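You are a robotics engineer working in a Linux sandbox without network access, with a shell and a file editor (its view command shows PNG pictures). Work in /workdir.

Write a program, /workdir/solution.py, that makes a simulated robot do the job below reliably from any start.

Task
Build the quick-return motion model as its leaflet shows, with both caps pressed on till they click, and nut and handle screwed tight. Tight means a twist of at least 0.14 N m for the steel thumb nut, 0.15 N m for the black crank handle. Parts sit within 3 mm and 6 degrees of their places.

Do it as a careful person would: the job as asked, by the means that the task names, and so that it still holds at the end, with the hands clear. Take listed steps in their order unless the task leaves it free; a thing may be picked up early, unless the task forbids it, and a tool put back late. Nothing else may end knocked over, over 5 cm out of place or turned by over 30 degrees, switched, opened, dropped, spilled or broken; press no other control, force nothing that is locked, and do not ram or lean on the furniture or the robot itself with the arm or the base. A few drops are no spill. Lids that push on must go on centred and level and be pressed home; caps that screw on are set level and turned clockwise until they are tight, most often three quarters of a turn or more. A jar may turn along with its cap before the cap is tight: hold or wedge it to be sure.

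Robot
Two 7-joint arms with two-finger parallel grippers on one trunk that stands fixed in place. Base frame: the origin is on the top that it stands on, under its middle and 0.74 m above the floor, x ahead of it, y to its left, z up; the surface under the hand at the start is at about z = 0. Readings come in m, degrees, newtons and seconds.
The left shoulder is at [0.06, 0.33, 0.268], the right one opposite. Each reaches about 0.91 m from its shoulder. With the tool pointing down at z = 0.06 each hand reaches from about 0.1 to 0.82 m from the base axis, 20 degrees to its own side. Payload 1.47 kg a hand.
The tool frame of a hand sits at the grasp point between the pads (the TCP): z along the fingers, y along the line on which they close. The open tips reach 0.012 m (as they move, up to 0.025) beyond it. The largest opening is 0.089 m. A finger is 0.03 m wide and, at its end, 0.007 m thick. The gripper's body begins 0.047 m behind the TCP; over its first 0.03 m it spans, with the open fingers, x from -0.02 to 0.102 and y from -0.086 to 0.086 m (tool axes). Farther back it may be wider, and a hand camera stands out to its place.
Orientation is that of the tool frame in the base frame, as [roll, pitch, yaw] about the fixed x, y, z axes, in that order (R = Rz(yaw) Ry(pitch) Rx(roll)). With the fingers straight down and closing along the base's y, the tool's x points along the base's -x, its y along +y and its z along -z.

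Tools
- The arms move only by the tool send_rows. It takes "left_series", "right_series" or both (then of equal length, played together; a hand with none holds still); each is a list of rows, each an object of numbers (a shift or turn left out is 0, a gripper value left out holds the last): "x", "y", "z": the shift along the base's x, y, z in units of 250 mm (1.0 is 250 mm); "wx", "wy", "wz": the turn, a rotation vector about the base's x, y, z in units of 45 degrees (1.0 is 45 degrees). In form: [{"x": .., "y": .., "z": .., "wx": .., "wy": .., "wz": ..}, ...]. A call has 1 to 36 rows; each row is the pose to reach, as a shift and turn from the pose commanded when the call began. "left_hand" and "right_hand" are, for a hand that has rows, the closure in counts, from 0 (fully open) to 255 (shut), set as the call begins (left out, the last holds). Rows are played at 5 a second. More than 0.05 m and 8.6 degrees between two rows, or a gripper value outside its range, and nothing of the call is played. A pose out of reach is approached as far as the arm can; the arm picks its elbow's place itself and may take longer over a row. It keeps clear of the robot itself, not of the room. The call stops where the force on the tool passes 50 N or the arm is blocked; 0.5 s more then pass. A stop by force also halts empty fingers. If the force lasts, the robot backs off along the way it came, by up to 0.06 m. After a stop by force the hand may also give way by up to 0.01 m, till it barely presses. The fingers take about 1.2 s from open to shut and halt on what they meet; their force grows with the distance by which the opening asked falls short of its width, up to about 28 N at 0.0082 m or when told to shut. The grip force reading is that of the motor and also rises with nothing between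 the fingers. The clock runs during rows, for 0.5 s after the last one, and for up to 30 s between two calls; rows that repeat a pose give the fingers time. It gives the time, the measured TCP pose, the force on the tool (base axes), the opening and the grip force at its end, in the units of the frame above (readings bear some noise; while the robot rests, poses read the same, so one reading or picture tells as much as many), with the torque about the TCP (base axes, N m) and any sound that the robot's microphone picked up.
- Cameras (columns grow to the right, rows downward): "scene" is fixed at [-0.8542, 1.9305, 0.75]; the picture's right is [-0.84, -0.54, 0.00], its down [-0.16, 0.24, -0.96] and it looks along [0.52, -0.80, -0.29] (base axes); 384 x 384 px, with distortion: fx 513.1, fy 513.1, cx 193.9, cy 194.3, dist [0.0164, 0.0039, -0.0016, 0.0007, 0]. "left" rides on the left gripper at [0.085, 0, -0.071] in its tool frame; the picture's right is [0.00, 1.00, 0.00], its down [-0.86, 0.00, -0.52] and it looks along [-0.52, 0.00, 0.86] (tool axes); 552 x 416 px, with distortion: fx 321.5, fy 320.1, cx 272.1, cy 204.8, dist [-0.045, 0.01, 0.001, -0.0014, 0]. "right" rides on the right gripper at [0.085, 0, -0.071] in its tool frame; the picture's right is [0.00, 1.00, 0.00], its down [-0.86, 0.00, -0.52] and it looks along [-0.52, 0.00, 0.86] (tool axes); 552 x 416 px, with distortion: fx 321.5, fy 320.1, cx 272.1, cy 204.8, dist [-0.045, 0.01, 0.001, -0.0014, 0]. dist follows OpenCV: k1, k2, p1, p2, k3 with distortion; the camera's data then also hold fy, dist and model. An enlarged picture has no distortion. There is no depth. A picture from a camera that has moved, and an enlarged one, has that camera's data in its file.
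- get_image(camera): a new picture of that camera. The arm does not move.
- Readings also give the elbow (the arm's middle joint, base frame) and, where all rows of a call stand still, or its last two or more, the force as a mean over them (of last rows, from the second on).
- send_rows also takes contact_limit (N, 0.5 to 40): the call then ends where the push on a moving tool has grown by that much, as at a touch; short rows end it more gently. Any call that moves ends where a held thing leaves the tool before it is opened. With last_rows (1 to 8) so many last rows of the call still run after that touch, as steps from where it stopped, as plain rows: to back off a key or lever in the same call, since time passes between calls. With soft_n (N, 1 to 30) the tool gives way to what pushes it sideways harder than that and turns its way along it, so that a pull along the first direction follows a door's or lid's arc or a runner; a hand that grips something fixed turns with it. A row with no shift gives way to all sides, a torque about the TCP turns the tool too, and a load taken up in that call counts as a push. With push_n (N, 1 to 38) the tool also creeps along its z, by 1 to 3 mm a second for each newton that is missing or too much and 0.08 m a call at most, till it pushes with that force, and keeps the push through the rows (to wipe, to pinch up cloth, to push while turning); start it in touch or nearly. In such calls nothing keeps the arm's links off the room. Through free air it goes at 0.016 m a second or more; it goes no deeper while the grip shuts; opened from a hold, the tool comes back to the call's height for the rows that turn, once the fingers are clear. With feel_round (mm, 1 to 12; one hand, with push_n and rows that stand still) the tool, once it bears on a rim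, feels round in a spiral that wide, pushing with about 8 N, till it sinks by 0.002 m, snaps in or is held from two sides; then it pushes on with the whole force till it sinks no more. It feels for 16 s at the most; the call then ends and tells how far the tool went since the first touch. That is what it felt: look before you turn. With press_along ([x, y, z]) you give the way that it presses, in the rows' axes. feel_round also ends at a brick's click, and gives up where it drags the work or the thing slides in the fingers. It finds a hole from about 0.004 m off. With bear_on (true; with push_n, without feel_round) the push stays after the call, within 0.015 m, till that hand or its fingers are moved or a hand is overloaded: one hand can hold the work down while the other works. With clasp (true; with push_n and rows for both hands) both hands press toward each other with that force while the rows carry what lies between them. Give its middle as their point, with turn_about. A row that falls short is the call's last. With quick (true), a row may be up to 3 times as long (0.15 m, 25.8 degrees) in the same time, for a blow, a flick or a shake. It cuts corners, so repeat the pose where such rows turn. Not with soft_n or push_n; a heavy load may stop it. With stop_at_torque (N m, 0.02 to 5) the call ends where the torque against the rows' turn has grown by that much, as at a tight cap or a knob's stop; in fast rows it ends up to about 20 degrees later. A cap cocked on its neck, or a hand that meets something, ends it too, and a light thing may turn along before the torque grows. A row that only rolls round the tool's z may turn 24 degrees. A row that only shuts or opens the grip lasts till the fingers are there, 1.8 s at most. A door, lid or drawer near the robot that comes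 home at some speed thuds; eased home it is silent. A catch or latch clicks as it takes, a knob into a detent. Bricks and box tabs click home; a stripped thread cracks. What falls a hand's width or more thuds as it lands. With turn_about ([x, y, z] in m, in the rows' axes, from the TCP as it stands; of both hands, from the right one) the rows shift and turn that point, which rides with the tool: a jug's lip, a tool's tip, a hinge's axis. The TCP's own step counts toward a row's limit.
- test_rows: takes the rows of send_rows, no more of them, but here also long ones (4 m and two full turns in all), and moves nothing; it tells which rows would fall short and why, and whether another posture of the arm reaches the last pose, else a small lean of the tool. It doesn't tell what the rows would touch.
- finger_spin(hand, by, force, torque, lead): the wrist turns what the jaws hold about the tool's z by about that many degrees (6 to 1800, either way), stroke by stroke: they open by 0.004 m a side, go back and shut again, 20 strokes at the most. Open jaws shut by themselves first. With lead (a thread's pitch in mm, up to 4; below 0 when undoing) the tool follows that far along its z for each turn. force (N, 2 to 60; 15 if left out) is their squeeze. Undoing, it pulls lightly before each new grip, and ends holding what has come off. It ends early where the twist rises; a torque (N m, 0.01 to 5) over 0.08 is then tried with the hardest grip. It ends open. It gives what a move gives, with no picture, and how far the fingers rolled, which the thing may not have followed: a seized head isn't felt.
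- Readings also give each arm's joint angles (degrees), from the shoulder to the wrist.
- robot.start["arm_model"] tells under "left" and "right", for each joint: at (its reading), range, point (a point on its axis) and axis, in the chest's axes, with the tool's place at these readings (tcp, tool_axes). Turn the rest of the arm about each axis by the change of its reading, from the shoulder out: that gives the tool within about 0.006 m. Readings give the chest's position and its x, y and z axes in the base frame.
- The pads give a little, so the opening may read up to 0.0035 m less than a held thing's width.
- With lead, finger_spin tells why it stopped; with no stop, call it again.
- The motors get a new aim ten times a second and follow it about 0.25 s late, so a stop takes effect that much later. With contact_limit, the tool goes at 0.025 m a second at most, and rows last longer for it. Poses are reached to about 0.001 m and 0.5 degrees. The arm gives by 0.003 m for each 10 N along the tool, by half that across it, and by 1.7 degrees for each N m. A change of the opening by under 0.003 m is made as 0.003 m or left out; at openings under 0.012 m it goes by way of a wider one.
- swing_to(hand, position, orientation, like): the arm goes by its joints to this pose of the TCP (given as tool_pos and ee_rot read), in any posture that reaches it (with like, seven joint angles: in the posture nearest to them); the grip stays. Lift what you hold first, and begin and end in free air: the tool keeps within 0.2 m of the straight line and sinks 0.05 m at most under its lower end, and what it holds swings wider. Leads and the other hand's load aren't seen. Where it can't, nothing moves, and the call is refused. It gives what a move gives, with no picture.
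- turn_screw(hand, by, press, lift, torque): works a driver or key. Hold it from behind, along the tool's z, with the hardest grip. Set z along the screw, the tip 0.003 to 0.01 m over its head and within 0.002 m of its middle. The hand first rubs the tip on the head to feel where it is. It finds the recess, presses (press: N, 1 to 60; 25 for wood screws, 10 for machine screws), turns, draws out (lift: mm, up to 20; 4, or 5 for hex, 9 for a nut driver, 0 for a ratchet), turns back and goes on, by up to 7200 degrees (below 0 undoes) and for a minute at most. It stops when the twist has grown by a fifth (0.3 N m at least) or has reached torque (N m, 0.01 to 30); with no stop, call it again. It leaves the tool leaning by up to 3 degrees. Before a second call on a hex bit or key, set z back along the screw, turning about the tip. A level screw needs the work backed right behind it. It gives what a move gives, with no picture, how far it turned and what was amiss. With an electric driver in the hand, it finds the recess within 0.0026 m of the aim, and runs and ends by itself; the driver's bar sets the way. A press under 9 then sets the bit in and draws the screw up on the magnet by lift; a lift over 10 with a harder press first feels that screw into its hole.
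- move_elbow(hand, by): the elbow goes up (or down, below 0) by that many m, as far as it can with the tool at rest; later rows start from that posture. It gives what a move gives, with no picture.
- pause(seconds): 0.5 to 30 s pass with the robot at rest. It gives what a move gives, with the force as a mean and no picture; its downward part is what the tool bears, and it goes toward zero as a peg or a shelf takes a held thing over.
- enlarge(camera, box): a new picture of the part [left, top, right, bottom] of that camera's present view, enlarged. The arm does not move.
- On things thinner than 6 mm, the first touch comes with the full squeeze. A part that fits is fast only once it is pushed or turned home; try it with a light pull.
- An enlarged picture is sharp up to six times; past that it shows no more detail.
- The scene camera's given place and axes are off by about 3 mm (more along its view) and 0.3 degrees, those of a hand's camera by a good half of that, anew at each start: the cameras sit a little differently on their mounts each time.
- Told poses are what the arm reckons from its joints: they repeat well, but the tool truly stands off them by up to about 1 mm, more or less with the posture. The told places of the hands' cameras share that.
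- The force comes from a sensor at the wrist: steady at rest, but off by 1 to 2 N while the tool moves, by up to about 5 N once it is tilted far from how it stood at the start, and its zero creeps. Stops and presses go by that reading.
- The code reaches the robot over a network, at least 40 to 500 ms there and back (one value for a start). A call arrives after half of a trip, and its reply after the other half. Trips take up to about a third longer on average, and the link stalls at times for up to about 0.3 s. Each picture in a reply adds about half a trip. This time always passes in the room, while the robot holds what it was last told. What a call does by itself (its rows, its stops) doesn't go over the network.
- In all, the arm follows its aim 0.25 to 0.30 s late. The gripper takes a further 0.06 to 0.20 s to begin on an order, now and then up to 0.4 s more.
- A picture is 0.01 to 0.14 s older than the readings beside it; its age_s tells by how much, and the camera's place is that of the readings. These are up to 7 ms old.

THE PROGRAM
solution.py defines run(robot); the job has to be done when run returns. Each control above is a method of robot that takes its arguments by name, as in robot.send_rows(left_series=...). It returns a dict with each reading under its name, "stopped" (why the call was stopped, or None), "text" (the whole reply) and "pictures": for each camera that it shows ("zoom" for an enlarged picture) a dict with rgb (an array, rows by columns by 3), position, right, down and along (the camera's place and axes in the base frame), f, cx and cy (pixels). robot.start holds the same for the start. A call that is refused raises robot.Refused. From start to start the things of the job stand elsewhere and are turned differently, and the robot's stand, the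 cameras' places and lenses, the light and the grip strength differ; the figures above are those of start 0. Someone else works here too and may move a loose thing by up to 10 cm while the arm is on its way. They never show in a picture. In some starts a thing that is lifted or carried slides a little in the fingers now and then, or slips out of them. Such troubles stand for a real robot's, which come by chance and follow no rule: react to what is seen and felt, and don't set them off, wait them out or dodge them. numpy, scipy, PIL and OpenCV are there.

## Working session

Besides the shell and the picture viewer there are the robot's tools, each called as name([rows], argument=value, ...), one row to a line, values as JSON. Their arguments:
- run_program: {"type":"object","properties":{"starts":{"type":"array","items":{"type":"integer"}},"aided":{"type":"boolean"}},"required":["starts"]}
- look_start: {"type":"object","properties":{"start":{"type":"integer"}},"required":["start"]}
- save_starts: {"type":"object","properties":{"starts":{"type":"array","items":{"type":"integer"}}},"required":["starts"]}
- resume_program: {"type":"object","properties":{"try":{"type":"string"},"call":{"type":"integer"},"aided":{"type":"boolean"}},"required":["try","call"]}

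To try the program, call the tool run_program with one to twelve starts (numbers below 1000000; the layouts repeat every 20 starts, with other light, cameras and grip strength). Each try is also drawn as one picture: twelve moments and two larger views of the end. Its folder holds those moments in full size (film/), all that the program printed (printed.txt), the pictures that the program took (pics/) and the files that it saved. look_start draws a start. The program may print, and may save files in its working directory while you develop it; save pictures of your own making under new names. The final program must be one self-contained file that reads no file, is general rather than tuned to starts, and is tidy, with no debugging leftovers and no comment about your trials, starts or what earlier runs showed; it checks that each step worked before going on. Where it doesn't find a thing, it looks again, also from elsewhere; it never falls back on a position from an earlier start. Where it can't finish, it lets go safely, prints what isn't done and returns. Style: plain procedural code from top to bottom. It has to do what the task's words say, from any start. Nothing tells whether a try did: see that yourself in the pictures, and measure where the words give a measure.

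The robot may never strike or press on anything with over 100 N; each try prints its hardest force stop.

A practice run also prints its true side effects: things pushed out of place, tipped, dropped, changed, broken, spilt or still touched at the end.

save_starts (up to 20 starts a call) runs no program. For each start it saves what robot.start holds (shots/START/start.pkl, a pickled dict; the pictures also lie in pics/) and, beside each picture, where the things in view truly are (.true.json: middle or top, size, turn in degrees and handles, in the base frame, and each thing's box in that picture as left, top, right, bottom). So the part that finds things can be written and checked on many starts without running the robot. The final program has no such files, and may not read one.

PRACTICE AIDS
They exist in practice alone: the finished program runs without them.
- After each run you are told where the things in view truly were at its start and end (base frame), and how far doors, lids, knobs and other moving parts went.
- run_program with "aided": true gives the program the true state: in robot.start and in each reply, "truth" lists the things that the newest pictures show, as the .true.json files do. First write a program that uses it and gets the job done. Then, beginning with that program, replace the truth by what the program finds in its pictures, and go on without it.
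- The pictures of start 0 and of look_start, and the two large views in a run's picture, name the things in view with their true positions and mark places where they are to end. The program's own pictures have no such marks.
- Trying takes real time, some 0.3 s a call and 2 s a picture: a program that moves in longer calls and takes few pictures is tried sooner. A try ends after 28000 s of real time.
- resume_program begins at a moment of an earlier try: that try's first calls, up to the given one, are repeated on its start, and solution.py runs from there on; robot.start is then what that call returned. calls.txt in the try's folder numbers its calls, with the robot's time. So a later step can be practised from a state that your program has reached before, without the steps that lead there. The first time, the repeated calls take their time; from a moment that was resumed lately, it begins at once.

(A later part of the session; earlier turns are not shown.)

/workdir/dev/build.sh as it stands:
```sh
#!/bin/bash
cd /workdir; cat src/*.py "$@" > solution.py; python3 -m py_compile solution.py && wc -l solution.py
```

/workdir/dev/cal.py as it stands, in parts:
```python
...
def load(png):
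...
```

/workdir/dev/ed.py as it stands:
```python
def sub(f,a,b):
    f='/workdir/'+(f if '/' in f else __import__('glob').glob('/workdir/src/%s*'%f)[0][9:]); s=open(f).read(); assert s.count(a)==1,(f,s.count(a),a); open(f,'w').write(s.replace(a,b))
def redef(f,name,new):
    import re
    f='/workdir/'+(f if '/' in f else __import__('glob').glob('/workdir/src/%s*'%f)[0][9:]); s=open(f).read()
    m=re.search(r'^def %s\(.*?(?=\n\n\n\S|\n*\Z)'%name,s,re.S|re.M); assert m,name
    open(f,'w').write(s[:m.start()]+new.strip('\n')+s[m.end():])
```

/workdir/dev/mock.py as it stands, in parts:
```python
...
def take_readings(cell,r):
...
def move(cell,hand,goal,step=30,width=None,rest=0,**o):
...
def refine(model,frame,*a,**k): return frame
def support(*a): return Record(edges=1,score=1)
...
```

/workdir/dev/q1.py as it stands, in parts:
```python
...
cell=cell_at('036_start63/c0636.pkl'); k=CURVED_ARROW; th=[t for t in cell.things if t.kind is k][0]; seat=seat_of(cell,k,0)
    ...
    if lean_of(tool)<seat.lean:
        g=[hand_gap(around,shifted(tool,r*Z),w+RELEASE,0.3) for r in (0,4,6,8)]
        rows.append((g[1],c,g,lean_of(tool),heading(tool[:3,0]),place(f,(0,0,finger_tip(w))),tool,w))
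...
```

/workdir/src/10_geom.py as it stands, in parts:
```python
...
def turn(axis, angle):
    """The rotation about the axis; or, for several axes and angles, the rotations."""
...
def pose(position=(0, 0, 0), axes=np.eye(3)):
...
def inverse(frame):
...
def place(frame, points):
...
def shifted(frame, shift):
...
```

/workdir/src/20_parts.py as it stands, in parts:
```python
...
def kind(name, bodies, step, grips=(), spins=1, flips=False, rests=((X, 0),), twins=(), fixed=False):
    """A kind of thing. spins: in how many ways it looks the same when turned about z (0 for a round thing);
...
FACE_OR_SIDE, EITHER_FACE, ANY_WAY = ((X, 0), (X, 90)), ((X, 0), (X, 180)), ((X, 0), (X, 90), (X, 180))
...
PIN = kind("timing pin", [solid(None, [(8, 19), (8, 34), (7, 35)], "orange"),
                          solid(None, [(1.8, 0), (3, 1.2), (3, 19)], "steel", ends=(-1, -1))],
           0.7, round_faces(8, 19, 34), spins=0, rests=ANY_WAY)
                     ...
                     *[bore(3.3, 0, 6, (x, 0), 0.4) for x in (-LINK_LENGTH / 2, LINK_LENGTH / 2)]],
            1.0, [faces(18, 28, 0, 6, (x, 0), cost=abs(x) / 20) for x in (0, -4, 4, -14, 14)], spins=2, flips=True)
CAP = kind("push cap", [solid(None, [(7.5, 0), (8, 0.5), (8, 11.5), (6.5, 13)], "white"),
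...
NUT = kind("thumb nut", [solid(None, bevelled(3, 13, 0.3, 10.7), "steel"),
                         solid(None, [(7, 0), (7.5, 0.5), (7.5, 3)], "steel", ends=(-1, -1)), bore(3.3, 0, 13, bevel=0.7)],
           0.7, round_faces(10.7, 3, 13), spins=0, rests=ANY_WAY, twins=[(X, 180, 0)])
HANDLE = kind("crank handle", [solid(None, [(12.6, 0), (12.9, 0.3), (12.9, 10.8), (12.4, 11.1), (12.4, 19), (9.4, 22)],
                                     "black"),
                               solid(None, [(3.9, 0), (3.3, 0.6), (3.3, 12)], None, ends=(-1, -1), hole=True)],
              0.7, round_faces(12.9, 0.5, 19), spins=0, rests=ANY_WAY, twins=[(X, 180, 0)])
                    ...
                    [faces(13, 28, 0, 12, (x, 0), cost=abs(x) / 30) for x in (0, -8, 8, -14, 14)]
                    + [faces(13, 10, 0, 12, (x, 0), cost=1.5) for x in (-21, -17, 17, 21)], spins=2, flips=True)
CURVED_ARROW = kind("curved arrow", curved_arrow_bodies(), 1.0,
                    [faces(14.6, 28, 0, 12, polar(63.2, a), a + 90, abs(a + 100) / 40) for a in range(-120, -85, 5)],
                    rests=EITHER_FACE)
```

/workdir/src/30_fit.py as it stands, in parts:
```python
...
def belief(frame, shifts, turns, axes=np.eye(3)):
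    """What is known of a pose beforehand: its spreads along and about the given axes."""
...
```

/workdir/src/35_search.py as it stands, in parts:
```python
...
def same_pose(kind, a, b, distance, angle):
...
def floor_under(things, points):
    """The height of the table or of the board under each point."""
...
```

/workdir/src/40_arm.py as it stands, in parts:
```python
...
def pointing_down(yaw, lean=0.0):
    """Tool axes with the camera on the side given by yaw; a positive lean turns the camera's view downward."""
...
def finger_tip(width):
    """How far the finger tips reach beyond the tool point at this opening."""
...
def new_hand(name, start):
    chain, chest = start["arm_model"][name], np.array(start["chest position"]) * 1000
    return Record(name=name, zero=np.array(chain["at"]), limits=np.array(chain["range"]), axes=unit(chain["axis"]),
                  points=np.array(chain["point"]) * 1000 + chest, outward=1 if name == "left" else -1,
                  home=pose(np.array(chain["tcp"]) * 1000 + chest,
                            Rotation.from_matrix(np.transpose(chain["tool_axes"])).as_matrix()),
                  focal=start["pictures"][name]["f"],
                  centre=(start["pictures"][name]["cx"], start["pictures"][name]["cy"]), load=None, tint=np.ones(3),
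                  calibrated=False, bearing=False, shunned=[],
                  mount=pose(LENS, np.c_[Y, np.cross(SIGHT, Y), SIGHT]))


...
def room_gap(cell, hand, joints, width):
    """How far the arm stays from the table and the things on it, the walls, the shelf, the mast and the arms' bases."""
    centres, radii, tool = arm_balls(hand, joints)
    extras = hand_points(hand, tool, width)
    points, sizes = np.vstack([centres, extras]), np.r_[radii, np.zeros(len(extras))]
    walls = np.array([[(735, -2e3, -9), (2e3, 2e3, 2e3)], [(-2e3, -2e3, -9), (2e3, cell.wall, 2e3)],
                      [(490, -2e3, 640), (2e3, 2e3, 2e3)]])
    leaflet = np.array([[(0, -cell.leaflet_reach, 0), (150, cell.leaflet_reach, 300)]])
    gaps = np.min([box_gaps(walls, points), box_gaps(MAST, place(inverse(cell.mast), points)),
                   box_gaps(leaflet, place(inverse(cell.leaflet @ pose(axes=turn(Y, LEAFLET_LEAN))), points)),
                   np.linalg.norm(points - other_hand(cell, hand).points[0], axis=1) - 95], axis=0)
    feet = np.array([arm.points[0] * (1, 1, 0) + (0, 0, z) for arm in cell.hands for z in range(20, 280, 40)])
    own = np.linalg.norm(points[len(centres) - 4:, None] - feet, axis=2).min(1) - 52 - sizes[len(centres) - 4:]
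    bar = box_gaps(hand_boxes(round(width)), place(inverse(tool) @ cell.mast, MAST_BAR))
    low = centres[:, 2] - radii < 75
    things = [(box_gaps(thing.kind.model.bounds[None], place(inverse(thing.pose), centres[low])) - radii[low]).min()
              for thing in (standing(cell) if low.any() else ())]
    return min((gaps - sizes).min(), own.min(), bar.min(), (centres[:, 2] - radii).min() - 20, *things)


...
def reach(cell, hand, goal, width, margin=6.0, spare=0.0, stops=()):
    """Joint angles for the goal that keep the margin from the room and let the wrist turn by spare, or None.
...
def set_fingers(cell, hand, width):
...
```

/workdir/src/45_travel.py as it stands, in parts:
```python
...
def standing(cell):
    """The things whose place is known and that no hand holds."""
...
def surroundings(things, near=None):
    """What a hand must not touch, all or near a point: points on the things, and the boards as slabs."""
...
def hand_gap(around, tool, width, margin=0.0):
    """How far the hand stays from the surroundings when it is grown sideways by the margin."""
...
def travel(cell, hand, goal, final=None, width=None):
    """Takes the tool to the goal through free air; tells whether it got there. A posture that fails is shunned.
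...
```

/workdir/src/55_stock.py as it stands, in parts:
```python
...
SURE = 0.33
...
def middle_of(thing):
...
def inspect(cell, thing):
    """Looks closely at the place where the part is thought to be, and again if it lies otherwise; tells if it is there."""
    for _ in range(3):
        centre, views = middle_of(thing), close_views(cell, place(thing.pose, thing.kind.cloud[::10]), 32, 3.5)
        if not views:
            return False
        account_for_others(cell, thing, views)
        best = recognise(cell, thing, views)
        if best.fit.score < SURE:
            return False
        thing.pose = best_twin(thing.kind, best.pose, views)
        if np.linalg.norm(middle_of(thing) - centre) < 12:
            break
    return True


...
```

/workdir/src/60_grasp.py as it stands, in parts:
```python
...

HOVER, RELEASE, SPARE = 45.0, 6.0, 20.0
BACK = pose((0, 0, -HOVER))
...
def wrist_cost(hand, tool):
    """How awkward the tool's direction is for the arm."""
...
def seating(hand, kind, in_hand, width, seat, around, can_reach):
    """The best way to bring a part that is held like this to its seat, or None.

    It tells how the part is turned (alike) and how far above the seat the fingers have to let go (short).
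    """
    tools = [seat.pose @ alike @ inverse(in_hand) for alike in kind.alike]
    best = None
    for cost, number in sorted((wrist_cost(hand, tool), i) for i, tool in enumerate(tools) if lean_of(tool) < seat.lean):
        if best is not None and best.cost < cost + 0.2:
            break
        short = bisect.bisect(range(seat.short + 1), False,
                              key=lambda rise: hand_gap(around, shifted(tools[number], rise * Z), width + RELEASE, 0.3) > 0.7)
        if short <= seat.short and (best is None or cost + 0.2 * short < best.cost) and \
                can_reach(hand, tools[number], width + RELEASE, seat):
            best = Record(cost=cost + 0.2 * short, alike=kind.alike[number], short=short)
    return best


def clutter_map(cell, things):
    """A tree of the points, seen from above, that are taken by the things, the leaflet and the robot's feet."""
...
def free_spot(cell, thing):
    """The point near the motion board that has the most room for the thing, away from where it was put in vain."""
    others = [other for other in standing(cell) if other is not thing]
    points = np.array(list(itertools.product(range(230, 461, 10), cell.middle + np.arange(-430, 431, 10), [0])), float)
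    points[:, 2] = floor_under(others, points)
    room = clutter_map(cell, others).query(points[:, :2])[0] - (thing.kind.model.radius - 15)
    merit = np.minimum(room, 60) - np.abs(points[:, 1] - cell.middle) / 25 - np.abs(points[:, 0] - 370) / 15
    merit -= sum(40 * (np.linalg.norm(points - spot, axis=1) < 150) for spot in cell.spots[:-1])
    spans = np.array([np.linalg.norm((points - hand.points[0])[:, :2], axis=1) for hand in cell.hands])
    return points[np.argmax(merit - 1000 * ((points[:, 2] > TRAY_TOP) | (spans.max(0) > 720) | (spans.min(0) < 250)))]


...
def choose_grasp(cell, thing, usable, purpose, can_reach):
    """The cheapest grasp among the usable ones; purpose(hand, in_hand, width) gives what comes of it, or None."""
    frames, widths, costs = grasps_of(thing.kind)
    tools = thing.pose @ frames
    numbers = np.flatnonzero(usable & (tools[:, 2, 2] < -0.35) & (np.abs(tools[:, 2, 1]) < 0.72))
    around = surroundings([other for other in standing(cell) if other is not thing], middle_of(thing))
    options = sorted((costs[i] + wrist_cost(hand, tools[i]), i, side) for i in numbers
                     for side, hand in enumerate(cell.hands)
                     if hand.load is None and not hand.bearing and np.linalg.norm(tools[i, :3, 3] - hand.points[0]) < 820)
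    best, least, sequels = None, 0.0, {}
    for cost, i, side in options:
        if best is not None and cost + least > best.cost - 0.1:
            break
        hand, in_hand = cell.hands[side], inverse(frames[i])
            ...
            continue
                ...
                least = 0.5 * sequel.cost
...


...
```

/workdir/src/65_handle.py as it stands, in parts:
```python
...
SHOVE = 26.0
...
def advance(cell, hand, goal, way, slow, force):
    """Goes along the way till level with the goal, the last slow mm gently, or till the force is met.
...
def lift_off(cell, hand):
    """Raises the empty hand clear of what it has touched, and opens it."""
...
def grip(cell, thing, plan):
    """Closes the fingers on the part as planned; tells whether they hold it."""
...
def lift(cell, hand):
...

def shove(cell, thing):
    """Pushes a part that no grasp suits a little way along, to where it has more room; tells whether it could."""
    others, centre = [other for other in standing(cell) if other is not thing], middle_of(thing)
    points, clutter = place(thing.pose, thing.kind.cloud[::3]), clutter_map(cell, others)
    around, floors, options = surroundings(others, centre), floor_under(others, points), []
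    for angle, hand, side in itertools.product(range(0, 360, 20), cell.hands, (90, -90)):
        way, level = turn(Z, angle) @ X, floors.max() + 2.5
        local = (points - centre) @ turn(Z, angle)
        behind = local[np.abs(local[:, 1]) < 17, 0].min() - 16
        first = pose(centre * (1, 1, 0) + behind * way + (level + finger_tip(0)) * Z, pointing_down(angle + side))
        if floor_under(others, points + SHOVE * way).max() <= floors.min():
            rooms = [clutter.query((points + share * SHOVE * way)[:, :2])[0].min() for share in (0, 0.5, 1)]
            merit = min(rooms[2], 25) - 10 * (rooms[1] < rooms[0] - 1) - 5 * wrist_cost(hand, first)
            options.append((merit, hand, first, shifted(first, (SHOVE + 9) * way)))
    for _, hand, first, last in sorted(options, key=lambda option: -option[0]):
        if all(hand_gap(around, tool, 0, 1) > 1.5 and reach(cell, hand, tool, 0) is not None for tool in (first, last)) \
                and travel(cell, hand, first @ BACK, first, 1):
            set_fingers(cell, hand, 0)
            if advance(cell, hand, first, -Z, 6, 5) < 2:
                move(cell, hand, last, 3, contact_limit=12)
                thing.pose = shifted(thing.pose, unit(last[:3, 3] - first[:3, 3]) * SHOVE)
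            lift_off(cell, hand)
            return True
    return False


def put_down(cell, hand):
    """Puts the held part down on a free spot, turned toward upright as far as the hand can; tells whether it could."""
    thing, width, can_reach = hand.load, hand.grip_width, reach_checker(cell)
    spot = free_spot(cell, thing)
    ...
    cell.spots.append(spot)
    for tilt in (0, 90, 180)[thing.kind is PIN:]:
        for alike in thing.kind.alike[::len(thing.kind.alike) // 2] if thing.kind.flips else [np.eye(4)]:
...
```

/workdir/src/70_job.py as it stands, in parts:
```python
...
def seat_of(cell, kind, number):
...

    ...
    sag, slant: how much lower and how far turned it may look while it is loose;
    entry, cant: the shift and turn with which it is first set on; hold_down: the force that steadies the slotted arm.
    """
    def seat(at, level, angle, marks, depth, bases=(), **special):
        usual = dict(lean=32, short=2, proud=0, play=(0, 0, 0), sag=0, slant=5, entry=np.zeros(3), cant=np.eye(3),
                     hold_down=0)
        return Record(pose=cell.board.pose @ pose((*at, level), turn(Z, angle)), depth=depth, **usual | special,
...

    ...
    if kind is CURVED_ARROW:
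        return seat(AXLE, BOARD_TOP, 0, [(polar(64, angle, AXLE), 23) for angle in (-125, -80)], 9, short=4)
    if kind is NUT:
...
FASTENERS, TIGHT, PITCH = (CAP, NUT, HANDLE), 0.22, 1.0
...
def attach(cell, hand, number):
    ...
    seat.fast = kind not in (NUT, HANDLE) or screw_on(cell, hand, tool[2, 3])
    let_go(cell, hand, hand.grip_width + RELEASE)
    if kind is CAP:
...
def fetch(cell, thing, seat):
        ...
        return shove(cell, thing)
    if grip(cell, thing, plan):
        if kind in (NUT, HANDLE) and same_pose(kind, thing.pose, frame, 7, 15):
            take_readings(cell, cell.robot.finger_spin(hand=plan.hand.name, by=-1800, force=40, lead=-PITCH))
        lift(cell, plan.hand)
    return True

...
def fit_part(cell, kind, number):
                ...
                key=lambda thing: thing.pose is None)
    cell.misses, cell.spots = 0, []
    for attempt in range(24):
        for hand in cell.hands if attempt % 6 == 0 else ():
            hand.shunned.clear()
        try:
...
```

```bash
cd /workdir && python3 - <<'EOF'
import pickle
R=pickle.load(open('/tmp/n6_0.pkl','rb'))+pickle.load(open('/tmp/n6_1.pkl','rb'))
print([(r[0],round(r[2],1)) for r in R if r[2]>=4 and r[3]>0.29])
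EOF
cat > /tmp/e1.py <<'EOF'
exec(open('/workdir/dev/ed.py').read())
redef('35','best_twin','''def fits_apart(kind, frame, views):
    """How well each view alone bears the pose out, allowing for small errors in the cameras' places."""
    prior = belief(frame, (1.5, 1.5, 0.5), (1, 1, 2))
    return [support(kind.model, refine(kind.model, frame, [view], (1.5, 0.7, 0.4), prior=prior), [view]) for view in views]


def best_twin(kind, frame, views):
    """Of the pose and those that have nearly the same outline, the one that the views bear out best."""
    def merit(guess):
        return sum(fit.edges * fit.evidence for fit in fits_apart(kind, guess, views))

    twins = [refine(kind.model, frame @ twin, views, (3, 1.5, 0.8, 0.5), prior=belief(frame @ twin, (4, 4, 1), (2, 2, 3)))
             for twin in kind.twins]
    return max([frame] + twins, key=merit) if twins else frame
''')
sub('55','''        if best.fit.score < SURE:
            return False
        thing.pose = best_twin''','''        gain = np.mean([fit.edges for fit in fits_apart(thing.kind, best.pose, views)]) / max(best.fit.edges, 0.1)
        if best.fit.score * max(gain, 1) < SURE:
            return False
        thing.pose = best_twin''')
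# release
sub('60','HOVER, RELEASE, SPARE = 45.0, 6.0, 20.0','HOVER, SPARE = 45.0, 20.0')
sub('60','''    tools = [seat.pose @ alike @ inverse(in_hand) for alike in kind.alike]
    best = None''','''    tools, opening = [seat.pose @ alike @ inverse(in_hand) for alike in kind.alike], width + seat.release
    best = None''')
sub('60','rise * Z), width + RELEASE, 0.3)','rise * Z), opening, 0.3)')
sub('60','tools[number], width + RELEASE, seat)','tools[number], opening, seat)')
sub('70','hand.grip_width + RELEASE','hand.grip_width + seat.release')
sub('70','''cant=np.eye(3),
                     hold_down=0)''','''cant=np.eye(3),
                     hold_down=0, release=6)''')
sub('70','''for angle in (-125, -80)], 9, short=4)''','''for angle in (-125, -80)], 9, short=4, release=4)''')
sub('70','''hold_down: the force that steadies the slotted arm.
''','''hold_down: the force that steadies the slotted arm;
    release: how far the fingers open to let go.
''')
# shoulder and fumbles
sub('40','axis=1) - 95], axis=0)','axis=1) - 112], axis=0)')
sub('40','shunned=[],','shunned=[], fumbles=0,')
sub('60','(costs[i] + wrist_cost(hand, tools[i]), i, side)','(costs[i] + wrist_cost(hand, tools[i]) + 0.5 * hand.fumbles, i, side)')
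sub('70','''    if grip(cell, thing, plan):
        if kind in (NUT, HANDLE) and same_pose(kind, thing.pose, frame, 7, 15):
            take_readings(cell, cell.robot.finger_spin(hand=plan.hand.name, by=-1800, force=40, lead=-PITCH))
        lift(cell, plan.hand)
    return True''','''    if not grip(cell, thing, plan):
        plan.hand.fumbles += 1
        return True
    if kind in (NUT, HANDLE) and same_pose(kind, thing.pose, frame, 7, 15):
        take_readings(cell, cell.robot.finger_spin(hand=plan.hand.name, by=-1800, force=40, lead=-PITCH))
    lift(cell, plan.hand)
    return True''')
sub('70','''    cell.misses, cell.spots = 0, []
''','''    cell.misses, cell.spots = 0, []
    for hand in cell.hands:
        hand.fumbles = 0
''')
# free spot
sub('60','''    merit = np.minimum(room, 60) - np.abs(points[:, 1] - cell.middle) / 25 - np.abs(points[:, 0] - 370) / 15
''','''    merit = np.minimum(room, 60) + 5 * np.minimum(room - 20, 0)
    merit -= np.abs(points[:, 1] - cell.middle) / 25 + np.abs(points[:, 0] - 370) / 15
''')
sub('65','for tilt in (0, 90, 180)[thing.kind is PIN:]:','for tilt in (90, 90, 180) if thing.kind is PIN else (0, 0, 0, 90, 180):')
# on edge
sub('20','''for x in (0, -4, 4, -14, 14)], spins=2, flips=True)''','''for x in (0, -4, 4, -14, 14)], spins=2, flips=True,
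            rests=FACE_OR_SIDE)''')
sub('20','''for x in (-21, -17, 17, 21)], spins=2, flips=True)''','''for x in (-21, -17, 17, 21)], spins=2, flips=True,
                    rests=FACE_OR_SIDE)''')
sub('20','''range(-120, -85, 5)],
                    rests=EITHER_FACE)''','''range(-120, -85, 5)],
                    rests=(*ANY_WAY, (X, -90)))''')
redef('65','shove','''def shove(cell, thing):
    """Pushes a part that no grasp suits to where it has more room, or topples one on edge; tells whether it could."""
    others, centre = [other for other in standing(cell) if other is not thing], middle_of(thing)
    points, clutter = place(thing.pose, thing.kind.cloud[::3]), clutter_map(cell, others)
    around, floors, options = surroundings(others, centre), floor_under(others, points), []
    on_edge = abs(thing.pose[2, 2]) < 0.5 and np.ptp(points[:, 2]) > 1.4 * np.ptp(thing.kind.cloud[:, 2])
    for angle, hand, side in itertools.product(range(0, 360, 20), cell.hands, (90, -90)):
        way, local = turn(Z, angle) @ X, (points - centre * (1, 1, 0)) @ turn(Z, angle)
        met = local[np.abs(local[:, 1]) < 17]
        level = met[:, 2].max() - 3.5 if on_edge else floors.max() + 2.5
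        first = pose(centre * (1, 1, 0) + (met[:, 0].min() - 16) * way + (level + finger_tip(0)) * Z,
                     pointing_down(angle + side))
        if floor_under(others, points + SHOVE * way).max() <= floors.min():
            rooms = [clutter.query((points + share * SHOVE * way)[:, :2])[0].min() for share in (0, 0.5, 1)]
            merit = min(rooms[2], 25) - 10 * (rooms[1] < rooms[0] - 1) - 5 * wrist_cost(hand, first)
            options.append((merit + 90 * on_edge * abs(way @ thing.pose[:3, 2]), hand, first, way))
    for _, hand, first, way in sorted(options, key=lambda option: -option[0]):
        last = shifted(first, (SHOVE + 9) * way)
        if all(hand_gap(around, tool, 0, 1) > 1.5 and reach(cell, hand, tool, 0) is not None for tool in (first, last)) \\
                and travel(cell, hand, first @ BACK, first, 1):
            set_fingers(cell, hand, 0)
            if advance(cell, hand, first, -Z, 6, 5) < 2:
                move(cell, hand, last, 1, contact_limit=6)
                thing.pose = shifted(thing.pose, way * max((hand.tool - first)[:3, 3] @ way - 9, 0))
                move(cell, hand, shifted(hand.tool, -3 * way), 3)
            lift_off(cell, hand)
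            return True
    return False
''')
EOF
python3 /tmp/e1.py && dev/build.sh dev/t_log.py && grep -n RELEASE src/*; sed -i 's/+RELEASE/+6/' dev/q1.py; (timeout 570 python3 dev/mock.py 0 1 2 3 4 5 6 7 8 9 > /tmp/m1 2>&1 & timeout 570 python3 dev/mock.py 10 11 12 13 14 15 16 17 18 19 > /tmp/m2 2>&1; wait); cat /tmp/m1 /tmp/m2 | sed 's/| [a-z]* [lr][0-9.]*\(p[0-9]*\)\? //g; s/| [a-z]* [lr][0-9.]*\(p[0-9]*\)\? /./g' | cut -c1-420
```

```text
[('029_start0/k0274_insp_guide_rail.pkl', np.float64(4.2)), ('029_start1/k0996_insp_push_cap.pkl', 99), ('035_start46/k0368_insp_link.pkl', 99), ('028_start5/k0620_insp_push_cap.pkl', 99), ('035_start46/k0355_insp_link.pkl', 99)]
2593 solution.py
0 46s 168 28s | arm l3.2+11 lay 0 r1.1 lay 25 l0.6 | arr r1.8
1 28s 166 | rai r2.8+7p90 l2.6 [gap 123 -21 set_fingers [377. -38. 207.] l90 [ 18.  -7.   0. 164. 126.  76. -72.]] | lin r2.7+7p15 lay 0 r1.1 | cap | arr r1.4
2 31s 175 | pin | blo l4.3+11p15 [gap -7 140 withdraw [ 314. -223.   60.] l65 [ 82.  43.   2. 100. -81.  67. 140.]] [gap -7 140 set_fingers [ 314. -223.   60.] l65 [ 82.  43.   2. 100. -81.  67. 140.]] lay 25 r0.6 lay 0 r0.2 | arr r6.0+11p30 12s | arr r1.8
3 26s 173 | arm l3.9+11 [Tl noroute] | nut shove True [24.  9.  0.] l1.1+11 | arr r2.3+11 | arr r1.9
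4 15s 157 | rai r3.1+11 | arr r1.8
5 20s 162 | arm l3.2+11 | blo r4.8+11p30 lay 0 r2.7 [gap -16 92 lift [ 230. -258.  116.] l1 [  74.   34.   -0.   89.    1.   57. -105.]]
6 16s 158 | rai r2.1+11 | arr r4.0+7 | arr r1.8
7 36s 173 lay 0 r0.7 14s lay 0 r0.7 | han | arr r1.7
8 135s 195 | blo l4.6+11 lay 0 r1.4 lay 100 l4.3p90 25 l0.8 20s lay 0 r1.0 r1.7 l5.4p30 94s | arr
9 18s 158 | ram | arr r2.0
10 25s 163 lay 25 r3.0 | cap r2.8+7 | arr r1.8
11 35s 176 lay 15 l2.8 lay 0 l1.2 lay 0 l0.2 | arr r1.9
12 25s 168 lay 0 r1.4 | arr l1.9
13 16s 159 | arr r1.5
14 23s 158 | rai shove False [0. 0. 0.] FAIL(90 at [ 174. -295.    5.]) | han lay 5 r0.3 | arr r1.7
15 15s 159 [Tr arm349] r2.6p15 | arr r1.9
16 14s 160 [Tr arm347] r2.5p15 | arr r2.0
17 33s 164 lay 115 l5.7+11p30 19s | arr r2.0
```

```bash
cd /workdir; ls; ls src; wc -l src/*; cat dev/conf.py; diff -r /tmp/src_bak4 src | head -300
```

```text
__pycache__
data
dev
mont.py
pics
runs
shots
solution.py
src
start0
tab.py
v
10_geom.py
20_parts.py
30_fit.py
35_search.py
40_arm.py
45_travel.py
50_look.py
55_stock.py
60_grasp.py
65_handle.py
70_job.py
   218 src/10_geom.py
   137 src/20_parts.py
   149 src/30_fit.py
   349 src/35_search.py
   227 src/40_arm.py
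   158 src/45_travel.py
   122 src/50_look.py
   247 src/55_stock.py
   210 src/60_grasp.py
   195 src/65_handle.py
   429 src/70_job.py
  2441 total
diff -r /tmp/src_bak4/20_parts.py src/20_parts.py
117c117,118
<             1.0, [faces(18, 28, 0, 6, (x, 0), cost=abs(x) / 20) for x in (0, -4, 4, -14, 14)], spins=2, flips=True)
---
>             1.0, [faces(18, 28, 0, 6, (x, 0), cost=abs(x) / 20) for x in (0, -4, 4, -14, 14)], spins=2, flips=True,
>             rests=FACE_OR_SIDE)
130c131,132
<                     + [faces(13, 10, 0, 12, (x, 0), cost=1.5) for x in (-21, -17, 17, 21)], spins=2, flips=True)
---
>                     + [faces(13, 10, 0, 12, (x, 0), cost=1.5) for x in (-21, -17, 17, 21)], spins=2, flips=True,
>                     rests=FACE_OR_SIDE)
133c135
<                     rests=EITHER_FACE)
---
>                     rests=(*ANY_WAY, (X, -90)))
diff -r /tmp/src_bak4/35_search.py src/35_search.py
246a247,261
> def scored(things, kind, frame, views, lean):
>     """The thing at a pose near the given one that is fitted to all the views, with its score."""
>     frame = refine(kind.model, frame, views, (3, 1.5, 0.8, 0.5),
>                    prior=belief(frame, (9, 9, 0.5 if kind.fixed else 2.5), (lean, lean, 20)))
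>     fit, height = support(kind.model, frame, views), height_over_floor(things, kind, frame)
>     fit.score *= (0.93 if lean > 1 else 1) * (0.85 if frame[2, 2] < 0 and not kind.flips else 1)
>     if not over_model(things, place(frame, [kind.model.centre]))[0]:
>         fit.score *= ramp(height, -12, -2.5) * (0.7 + 0.3 * ramp(height, 20, 11))
>     return Record(kind=kind, pose=frame, fit=fit, placed=False)
> 
> 
> def best_of(found):
>     return max(found, key=lambda thing: thing.fit.score)
> 
> 
253,262c268,270
<     sight, found = view.camera[:3, 3] - place(frame, kind.model.centre), []
<     for lift in (0,) if kind.fixed else (0, -6, 6) if perched else (0, 9):
<         guess = shifted(frame, lift * sight / sight[2])
<         guess = refine(kind.model, guess, views, (3, 1.5, 0.8, 0.5),
<                        prior=belief(guess, (9, 9, 0.5 if kind.fixed else 2.5), (lean, lean, 20)))
<         fit, height = support(kind.model, guess, views), height_over_floor(things, kind, guess)
<         fit.score *= (0.93 if lean > 1 else 1) * (0.85 if guess[2, 2] < 0 and not kind.flips else 1)
<         fit.score *= 1 if perched else ramp(height, -12, -2.5) * (0.7 + 0.3 * ramp(height, 20, 11))
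<         found.append(Record(kind=kind, pose=guess, fit=fit, placed=False))
<     return max(found, key=lambda thing: thing.fit.score)
---
>     sight = view.camera[:3, 3] - place(frame, kind.model.centre)
>     return best_of(scored(things, kind, shifted(frame, lift * sight / sight[2]), views, lean)
>                    for lift in ((0,) if kind.fixed else (0, -6, 6) if perched else (0, 9)))
286a295,300
> def fits_apart(kind, frame, views):
>     """How well each view alone bears the pose out, allowing for small errors in the cameras' places."""
>     prior = belief(frame, (1.5, 1.5, 0.5), (1, 1, 2))
>     return [support(kind.model, refine(kind.model, frame, [view], (1.5, 0.7, 0.4), prior=prior), [view]) for view in views]
> 
> 
290,292c304
<         prior = belief(guess, (1.5, 1.5, 0.5), (1, 1, 2))
<         fits = [support(kind.model, refine(kind.model, guess, [view], (1.5, 0.7, 0.4), prior=prior), [view]) for view in views]
<         return sum(fit.edges * fit.evidence for fit in fits)
---
>         return sum(fit.edges * fit.evidence for fit in fits_apart(kind, guess, views))
diff -r /tmp/src_bak4/40_arm.py src/40_arm.py
60c60
<                   calibrated=False, bearing=False, shunned=[],
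---
>                   calibrated=False, bearing=False, shunned=[], fumbles=0,
147c147
<                    np.linalg.norm(points - other_hand(cell, hand).points[0], axis=1) - 95], axis=0)
---
>                    np.linalg.norm(points - other_hand(cell, hand).points[0], axis=1) - 112], axis=0)
diff -r /tmp/src_bak4/55_stock.py src/55_stock.py
11a12
>                   dead_ends={kind.name: [] for kind in PARTS},
121c122,126
<     """The likeliest poses of such a thing, each at another place."""
---
>     """The likeliest poses of such a thing, each at another place; the model and places tried in vain count for less."""
>     def promise(lead):
>         doubts = sum(np.linalg.norm((middle_of(lead) - spot)[:2]) < 20 for spot in cell.dead_ends[kind.name])
>         return lead.fit.score * 0.7 ** (doubts + over_model(standing(cell), middle_of(lead)[None])[0])
> 
123c128
<     for lead in candidates(standing(cell), kind, views, region, 8):
---
>     for lead in sorted(candidates(standing(cell), kind, views, region, 8), key=promise, reverse=True):
191,196c196,202
<     best = max(found + [fitted(things, kind, thing.pose, views[0], views, 20)], key=lambda lead: lead.fit.score)
<     if best.fit.score < 0.45 and kind.model.radius < 25:
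<         leans = [turn(Z, angle) @ turn(Y, 28) @ rest for rest in kind.rests for angle in range(0, 360, 60)]
<         found = [fitted(things, kind, pose(middle_of(best) - axes @ kind.model.centre, axes), views[0], views, 20)
<                  for axes in leans]
<     return max(found + [best], key=lambda lead: lead.fit.score)
---
>     best = best_of(found + [fitted(things, kind, thing.pose, views[0], views, 20)])
>     for shift in (5, 2) if kind.model.radius < 25 else ():
>         leans = itertools.product([turn(Z, angle) for angle in range(0, 360, 45) if best.fit.score < 0.45], kind.rests)
>         frames = [pose(middle_of(best), side) @ pose(-shift * X, turn(Y, 35) @ rest) @ pose(-kind.model.centre)
>                   for side, rest in leans]
>         best = best_of([best] + [scored(things, kind, frame, views, 20) for frame in frames])
>     return best
207c213,214
<         if best.fit.score < SURE:
---
>         gain = np.mean([fit.edges for fit in fits_apart(thing.kind, best.pose, views)]) / max(best.fit.edges, 0.1)
>         if best.fit.score * max(gain, 1) < SURE:
221a229
>         cell.dead_ends[thing.kind.name].append(middle_of(lead))
diff -r /tmp/src_bak4/60_grasp.py src/60_grasp.py
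5c5
< HOVER, RELEASE, SPARE = 45.0, 6.0, 20.0
---
> HOVER, SPARE = 45.0, 20.0
88c88
<     tools = [seat.pose @ alike @ inverse(in_hand) for alike in kind.alike]
---
>     tools, opening = [seat.pose @ alike @ inverse(in_hand) for alike in kind.alike], width + seat.release
94c94
<                               key=lambda rise: hand_gap(around, shifted(tools[number], rise * Z), width + RELEASE, 0.3) > 0.7)
---
>                               key=lambda rise: hand_gap(around, shifted(tools[number], rise * Z), opening, 0.3) > 0.7)
96c96
<                 can_reach(hand, tools[number], width + RELEASE, seat):
---
>                 can_reach(hand, tools[number], opening, seat):
114c114,115
<     merit = np.minimum(room, 60) - np.abs(points[:, 1] - cell.middle) / 25 - np.abs(points[:, 0] - 370) / 15
---
>     merit = np.minimum(room, 60) + 5 * np.minimum(room - 20, 0)
>     merit -= np.abs(points[:, 1] - cell.middle) / 25 + np.abs(points[:, 0] - 370) / 15
166c167
<     options = sorted((costs[i] + wrist_cost(hand, tools[i]), i, side) for i in numbers
---
>     options = sorted((costs[i] + wrist_cost(hand, tools[i]) + 0.5 * hand.fumbles, i, side) for i in numbers
diff -r /tmp/src_bak4/65_handle.py src/65_handle.py
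150c150
<     """Pushes a part that no grasp suits a little way along, to where it has more room; tells whether it could."""
---
>     """Pushes a part that no grasp suits to where it has more room, or topples one on edge; tells whether it could."""
153a154
>     on_edge = abs(thing.pose[2, 2]) < 0.5 and np.ptp(points[:, 2]) > 1.4 * np.ptp(thing.kind.cloud[:, 2])
155,158c156,160
<         way, level = turn(Z, angle) @ X, floors.max() + 2.5
<         local = (points - centre) @ turn(Z, angle)
<         behind = local[np.abs(local[:, 1]) < 17, 0].min() - 16
<         first = pose(centre * (1, 1, 0) + behind * way + (level + finger_tip(0)) * Z, pointing_down(angle + side))
---
>         way, local = turn(Z, angle) @ X, (points - centre * (1, 1, 0)) @ turn(Z, angle)
>         met = local[np.abs(local[:, 1]) < 17]
>         level = met[:, 2].max() - 3.5 if on_edge else floors.max() + 2.5
>         first = pose(centre * (1, 1, 0) + (met[:, 0].min() - 16) * way + (level + finger_tip(0)) * Z,
>                      pointing_down(angle + side))
162,163c164,166
<             options.append((merit, hand, first, shifted(first, (SHOVE + 9) * way)))
<     for _, hand, first, last in sorted(options, key=lambda option: -option[0]):
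---
>             options.append((merit + 90 * on_edge * abs(way @ thing.pose[:3, 2]), hand, first, way))
>     for _, hand, first, way in sorted(options, key=lambda option: -option[0]):
>         last = shifted(first, (SHOVE + 9) * way)
168,169c171,173
<                 move(cell, hand, last, 3, contact_limit=12)
<                 thing.pose = shifted(thing.pose, unit(last[:3, 3] - first[:3, 3]) * SHOVE)
---
>                 move(cell, hand, last, 1, contact_limit=6)
>                 thing.pose = shifted(thing.pose, way * max((hand.tool - first)[:3, 3] @ way - 9, 0))
>                 move(cell, hand, shifted(hand.tool, -3 * way), 3)
181c185
<     for tilt in (0, 90, 180)[thing.kind is PIN:]:
---
>     for tilt in (90, 90, 180) if thing.kind is PIN else (0, 0, 0, 90, 180):
diff -r /tmp/src_bak4/70_job.py src/70_job.py
15c15,17
<     entry, cant: the shift and turn with which it is first set on; hold_down: the force that steadies the slotted arm.
---
>     sag, slant: how much lower and how far turned it may look while it is loose;
>     entry, cant: the shift and turn with which it is first set on; hold_down: the force that steadies the slotted arm;
>     release: how far the fingers open to let go.
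18c20,21
<         usual = dict(lean=32, short=2, proud=0, play=(0, 0, 0), entry=np.zeros(3), cant=np.eye(3), hold_down=0)
---
>         usual = dict(lean=32, short=2, proud=0, play=(0, 0, 0), sag=0, slant=5, entry=np.zeros(3), cant=np.eye(3),
>                      hold_down=0, release=6)
26c29
<     on_board, fastener = cell.board.pose[:3, :2], dict(lean=8, short=0, play=(5, 5, 0))
---
>     on_board, fastener = cell.board.pose[:3, :2], dict(lean=8, short=0, play=(5, 5, 0), slant=10)
40c43
<         return seat(AXLE, BOARD_TOP, 0, [(polar(64, angle, AXLE), 23) for angle in (-125, -80)], 9, short=4)
---
>         return seat(AXLE, BOARD_TOP, 0, [(polar(64, angle, AXLE), 23) for angle in (-125, -80)], 9, short=4, release=4)
58c61,62
<                     entry=on_board @ (ram - linked), cant=turn(np.cross(on_board @ unit(tip - linked), Z), 4.5), hold_down=15)
---
>                     entry=on_board @ (ram - linked), cant=turn(np.cross(on_board @ unit(tip - linked), Z), 4.5),
>                     hold_down=15, sag=4, slant=9)
68a73,79
> def sits_on(seat, thing, distance):
>     """Whether the part lies within the distance of its seat."""
>     frame = nearest_place(seat, thing.pose)
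>     sag = np.clip(place(frame, thing.kind.model.centre)[2] - middle_of(thing)[2], 0, seat.sag)
>     return same_pose(thing.kind, shifted(thing.pose, sag * Z), frame, distance, seat.slant)
> 
> 
286,287c297
<     frame = nearest_place(seat, thing.pose)
<     if not same_pose(kind, thing.pose, frame, 2.8, 5 if kind.spins else 10):
---
>     if not sits_on(seat, thing, 2.8):
288a299
>     frame = nearest_place(seat, thing.pose)
307c318
<     let_go(cell, hand, hand.grip_width + RELEASE)
---
>     let_go(cell, hand, hand.grip_width + seat.release)
331,332c342,345
<     thing.placed = kind not in FASTENERS and same_pose(kind, thing.pose, frame, 2.2, 5)
<     plan = None if thing.placed else plan_pick(cell, thing, seat)
---
>     if kind not in FASTENERS and sits_on(seat, thing, 2.2):
>         thing.pose, thing.placed = frame, True
>         return True
>     plan = plan_pick(cell, thing, seat)
334,338c347,353
<         return thing.placed or shove(cell, thing)
<     if grip(cell, thing, plan):
<         if kind in (NUT, HANDLE) and same_pose(kind, thing.pose, frame, 7, 15):
<             take_readings(cell, cell.robot.finger_spin(hand=plan.hand.name, by=-1800, force=40, lead=-PITCH))
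<         lift(cell, plan.hand)
---
>         return shove(cell, thing)
>     if not grip(cell, thing, plan):
>         plan.hand.fumbles += 1
>         return True
>     if kind in (NUT, HANDLE) and same_pose(kind, thing.pose, frame, 7, 15):
>         take_readings(cell, cell.robot.finger_spin(hand=plan.hand.name, by=-1800, force=40, lead=-PITCH))
>     lift(cell, plan.hand)
370a386,387
>     for hand in cell.hands:
>         hand.fumbles = 0
```

```bash
cd /workdir; cat dev/mock.py | head -80; (timeout 250 python3 dev/mock.py 18 19 > /tmp/m3 2>&1 &) ; V=1 timeout 250 python3 dev/mock.py 14 2>&1 | cut -c1-200 | tail -30; cat /tmp/m3 | cut -c1-250
```

```text
# kinematic stand-in: no vision, no physics
__name__='x'; exec(open('/workdir/dev/p1.py').read())
import os
class Mock:
    class Refused(Exception): pass
    def __init__(s,cell): s.cell=cell; s.n=0; s.dist=0
    def swing_to(s,hand,position,orientation,like):
        h=s.cell.hands[hand=='right']; s.dist+=np.abs(np.array(like)-h.joints).max(); h.joints=np.array(like); h.tool=arm_chain(h,h.joints)[0]; s.n+=1; return dict(stopped=None)
def take_readings(cell,r):
    if 'left_tool_pos' in r:
        for h in cell.hands: h.joints=np.array(r[h.name+'_joint angles']); h.tool=arm_chain(h,h.joints)[0]; h.width=OPEN; h.force=np.zeros(3)
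    return r
OUT=[]
def ik7(hand,goal):
    j=hand.joints.copy()
    for _ in range(60):
        tool,points,axes=arm_chain(hand,j); miss=np.append(goal[:3,3]-tool[:3,3],300*cv2.Rodrigues(goal[:3,:3]@tool[:3,:3].T)[0])
        if np.linalg.norm(miss)<0.3: return j if (j>hand.limits[:,0]).all() and (j<hand.limits[:,1]).all() else None
        E=np.vstack([np.einsum("kij,kj->ik",cross_matrix(axes),tool[:3,3]-points),300*axes.T]); st=np.degrees(np.linalg.solve(E.T@E+60*np.eye(7),E.T@miss)); j=j+st/max(1,np.abs(st).max()/5)
def move(cell,hand,goal,step=30,width=None,rest=0,**o):
    q=ik7(hand,goal)
    if q is None: OUT.append('[NOIK %s]'%hand.joints.round())
    else:
        hand.joints=q; g=room_gap(cell,hand,q,hand.width); a=arms_gap(hand,q,other_hand(cell,hand),other_hand(cell,hand).joints)
        if g<0 or a<5: OUT.append('[gap %.0f %.0f %s %s l%.0f %s]'%(g,a,sys._getframe(1).f_code.co_name,goal[:3,3].round(),lean_of(goal),q.round()))
    hand.tool=goal
    if 'push_n' in o: cell.heard+='snap'; hand.force=Z*o['push_n']
    if width is not None: hand.width=width if width>0 else cell.want
    return dict(stopped=None,text='click')
def look(cell,hand,*a): return Record(camera=camera_of(hand,hand.tool))
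def refine(model,frame,*a,**k): return frame
def support(*a): return Record(edges=1,score=1)
def inspect(cell,thing): return bool(close_views(cell,place(thing.pose,thing.kind.cloud[::10]),32,3.5)) or OUT.append('[NOVIEW]') or True
def measure_load(cell,hand): pass
def screw_on(cell,hand,l): return True
def true_pose(cell,thing,frame,views): return frame,1
def wrap(name):
    def deco(w):
        f=globals()[name]; globals()[name]=lambda *a,**k:w(f,*a,**k)
    return deco
@wrap('grip')
def _(f,cell,thing,p):
    cell.want=p.width; OUT.append('%s%.1f'%(p.hand.name[0],p.cost)+('+%d'%round(p.opening-p.width) if p.opening-p.width<17 else '')+('p%.0f'%lean_of(p.frame) if lean_of(p.frame)>1 else '')); return f(cell,thing,p)
@wrap('travel')
def _(f,cell,hand,goal,*a):
    n=len(hand.shunned); r=f(cell,hand,goal,*a)
    if not r and len(hand.shunned)>n: 
        j=hand.shunned[n]; ws=list(routes(cell,hand,goal,j)); o=other_hand(cell,hand)
        OUT.append('[T%s %s]'%(hand.name[0],'noroute' if not ws else 'arm%.0f'%max(min(arms_gap(hand,q,o,o.joints) for q in postures_along(hand,w)) for w in ws))); cell.failed=(hand,goal)
    return r
@wrap('put_down')
def _(f,cell,hand):
    th=hand.load; r=f(cell,hand); OUT.append('lay' if r else '[NOLAY]')
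    if r:
        t=tilt_of(th.pose); z=th.pose[:3,2]; w=Z if t<45 else -Z if t>135 else unit(z*(1,1,0)); th.pose=turned_about(th.pose,middle_of(th),turn_onto(z,w)); th.pose=shifted(th.pose,-Z*height_over_floor(standing(cell),th.kind,th.pose)); OUT.append('%.0f'%t)
    return r
@wrap('shove')
def _(f,cell,th):
    a=middle_of(th); r=f(cell,th); OUT.append('shove %s %s'%(r,(middle_of(th)-a).round()))
    if r and tilt_of(th.pose)<50: th.pose=turned_about(th.pose,middle_of(th),turn_onto(th.pose[:3,2],Z)); th.pose=shifted(th.pose,-Z*height_over_floor(standing(cell),th.kind,th.pose))
    return r
for nm in ('hand_over','steady_arm','line_up','check_seated','press_on','adjust'):
    @wrap(nm)
    def _(f,*a,nm=nm):
        r=f(*a)
        if not r: OUT.append('[no %s]'%nm)
        return r
if os.environ.get('PM'):
    @wrap('seating_now')
    def _(f,cell,hand,seat):
        r=f(cell,hand,seat)
        if r is None:
            for a in hand.load.kind.alike:
                t=seat.pose@a@inverse(hand.in_hand)
                if lean_of(t)<40: print(hand.name,t[:3,3],heading(t[:3,0]),lean_of(t),[[None if q is None else round(room_gap(cell,hand,q,hand.grip_width+6)) for q in [posture(hand,t@pose((0,0,-b)),tw) for tw in (0,35,-35,70,-70)]] for b in (0,45)],len(hand.shunned),hand_gap(surroundings(standing(cell)),t,hand.grip_width+6))
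        return r
for s in map(int,sys.argv[1:]):
    cell=cell_of(s); cell.robot=Mock(cell); OUT.clear(); t=time.time()
    for k,n in STEPS:
        OUT.append('| '+k.name.split()[-1][:3]); t1=time.time()
| whe l2.7p15
| whe l2.7p15 | pin l0.7
| whe l2.7p15 | pin l0.7 | arm l1.0
| whe l2.7p15 | pin l0.7 | arm l1.0 | blo l2.7
| whe l2.7p15 | pin l0.7 | arm l1.0 | blo l2.7 | rai r1.2
| whe l2.7p15 | pin l0.7 | arm l1.0 | blo l2.7 | rai r1.2 | rai shove False [0. 0. 0.] FAIL(90 at [ 174. -295.    5.])
| whe l2.7p15 | pin l0.7 | arm l1.0 | blo l2.7 | rai r1.2 | rai shove False [0. 0. 0.] FAIL(90 at [ 174. -295.    5.]) | ram r1.0
| whe l2.7p15 | pin l0.7 | arm l1.0 | blo l2.7 | rai r1.2 | rai shove False [0. 0. 0.] FAIL(90 at [ 174. -295.    5.]) | ram r1.0 | lin r1.7p15
| whe l2.7p15 | pin l0.7 | arm l1.0 | blo l2.7 | rai r1.2 | rai shove False [0. 0. 0.] FAIL(90 at [ 174. -295.    5.]) | ram r1.0 | lin r1.7p15 | cap r1.5
| whe l2.7p15 | pin l0.7 | arm l1.0 | blo l2.7 | rai r1.2 | rai shove False [0. 0. 0.] FAIL(90 at [ 174. -295.    5.]) | ram r1.0 | lin r1.7p15 | cap r1.5 | cap l0.7
| whe l2.7p15 | pin l0.7 | arm l1.0 | blo l2.7 | rai r1.2 | rai shove False [0. 0. 0.] FAIL(90 at [ 174. -295.    5.]) | ram r1.0 | lin r1.7p15 | cap r1.5 | cap l0.7 | han r1.5
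| whe l2.7p15 | pin l0.7 | arm l1.0 | blo l2.7 | rai r1.2 | rai shove False [0. 0. 0.] FAIL(90 at [ 174. -295.    5.]) | ram r1.0 | lin r1.7p15 | cap r1.5 | cap l0.7 | han r1.5 | nut l2.7p30 lay 5 r0.
| whe l2.7p15 | pin l0.7 | arm l1.0 | blo l2.7 | rai r1.2 | rai shove False [0. 0. 0.] FAIL(90 at [ 174. -295.    5.]) | ram r1.0 | lin r1.7p15 | cap r1.5 | cap l0.7 | han r1.5 | nut l2.7p30 lay 5 r0.
| pin l0.7 | arm l1.0 | blo l2.7 | rai r1.2 | rai shove False [0. 0. 0.] FAIL(90 at [ 174. -295.    5.]) | ram r1.0 | lin r1.7p15 | cap r1.5 | cap l0.7 | han r1.5 | nut l2.7p30 lay 5 r0.3 | arr r1.1 |
14 29s 158 | whe l2.7p15 | pin l0.7 | arm l1.0 | blo l2.7 | rai r1.2 | rai shove False [0. 0. 0.] FAIL(90 at [ 174. -295.    5.]) | ram r1.0 | lin r1.7p15 | cap r1.5 | cap l0.7 | han | nut l2.7p30 lay
```

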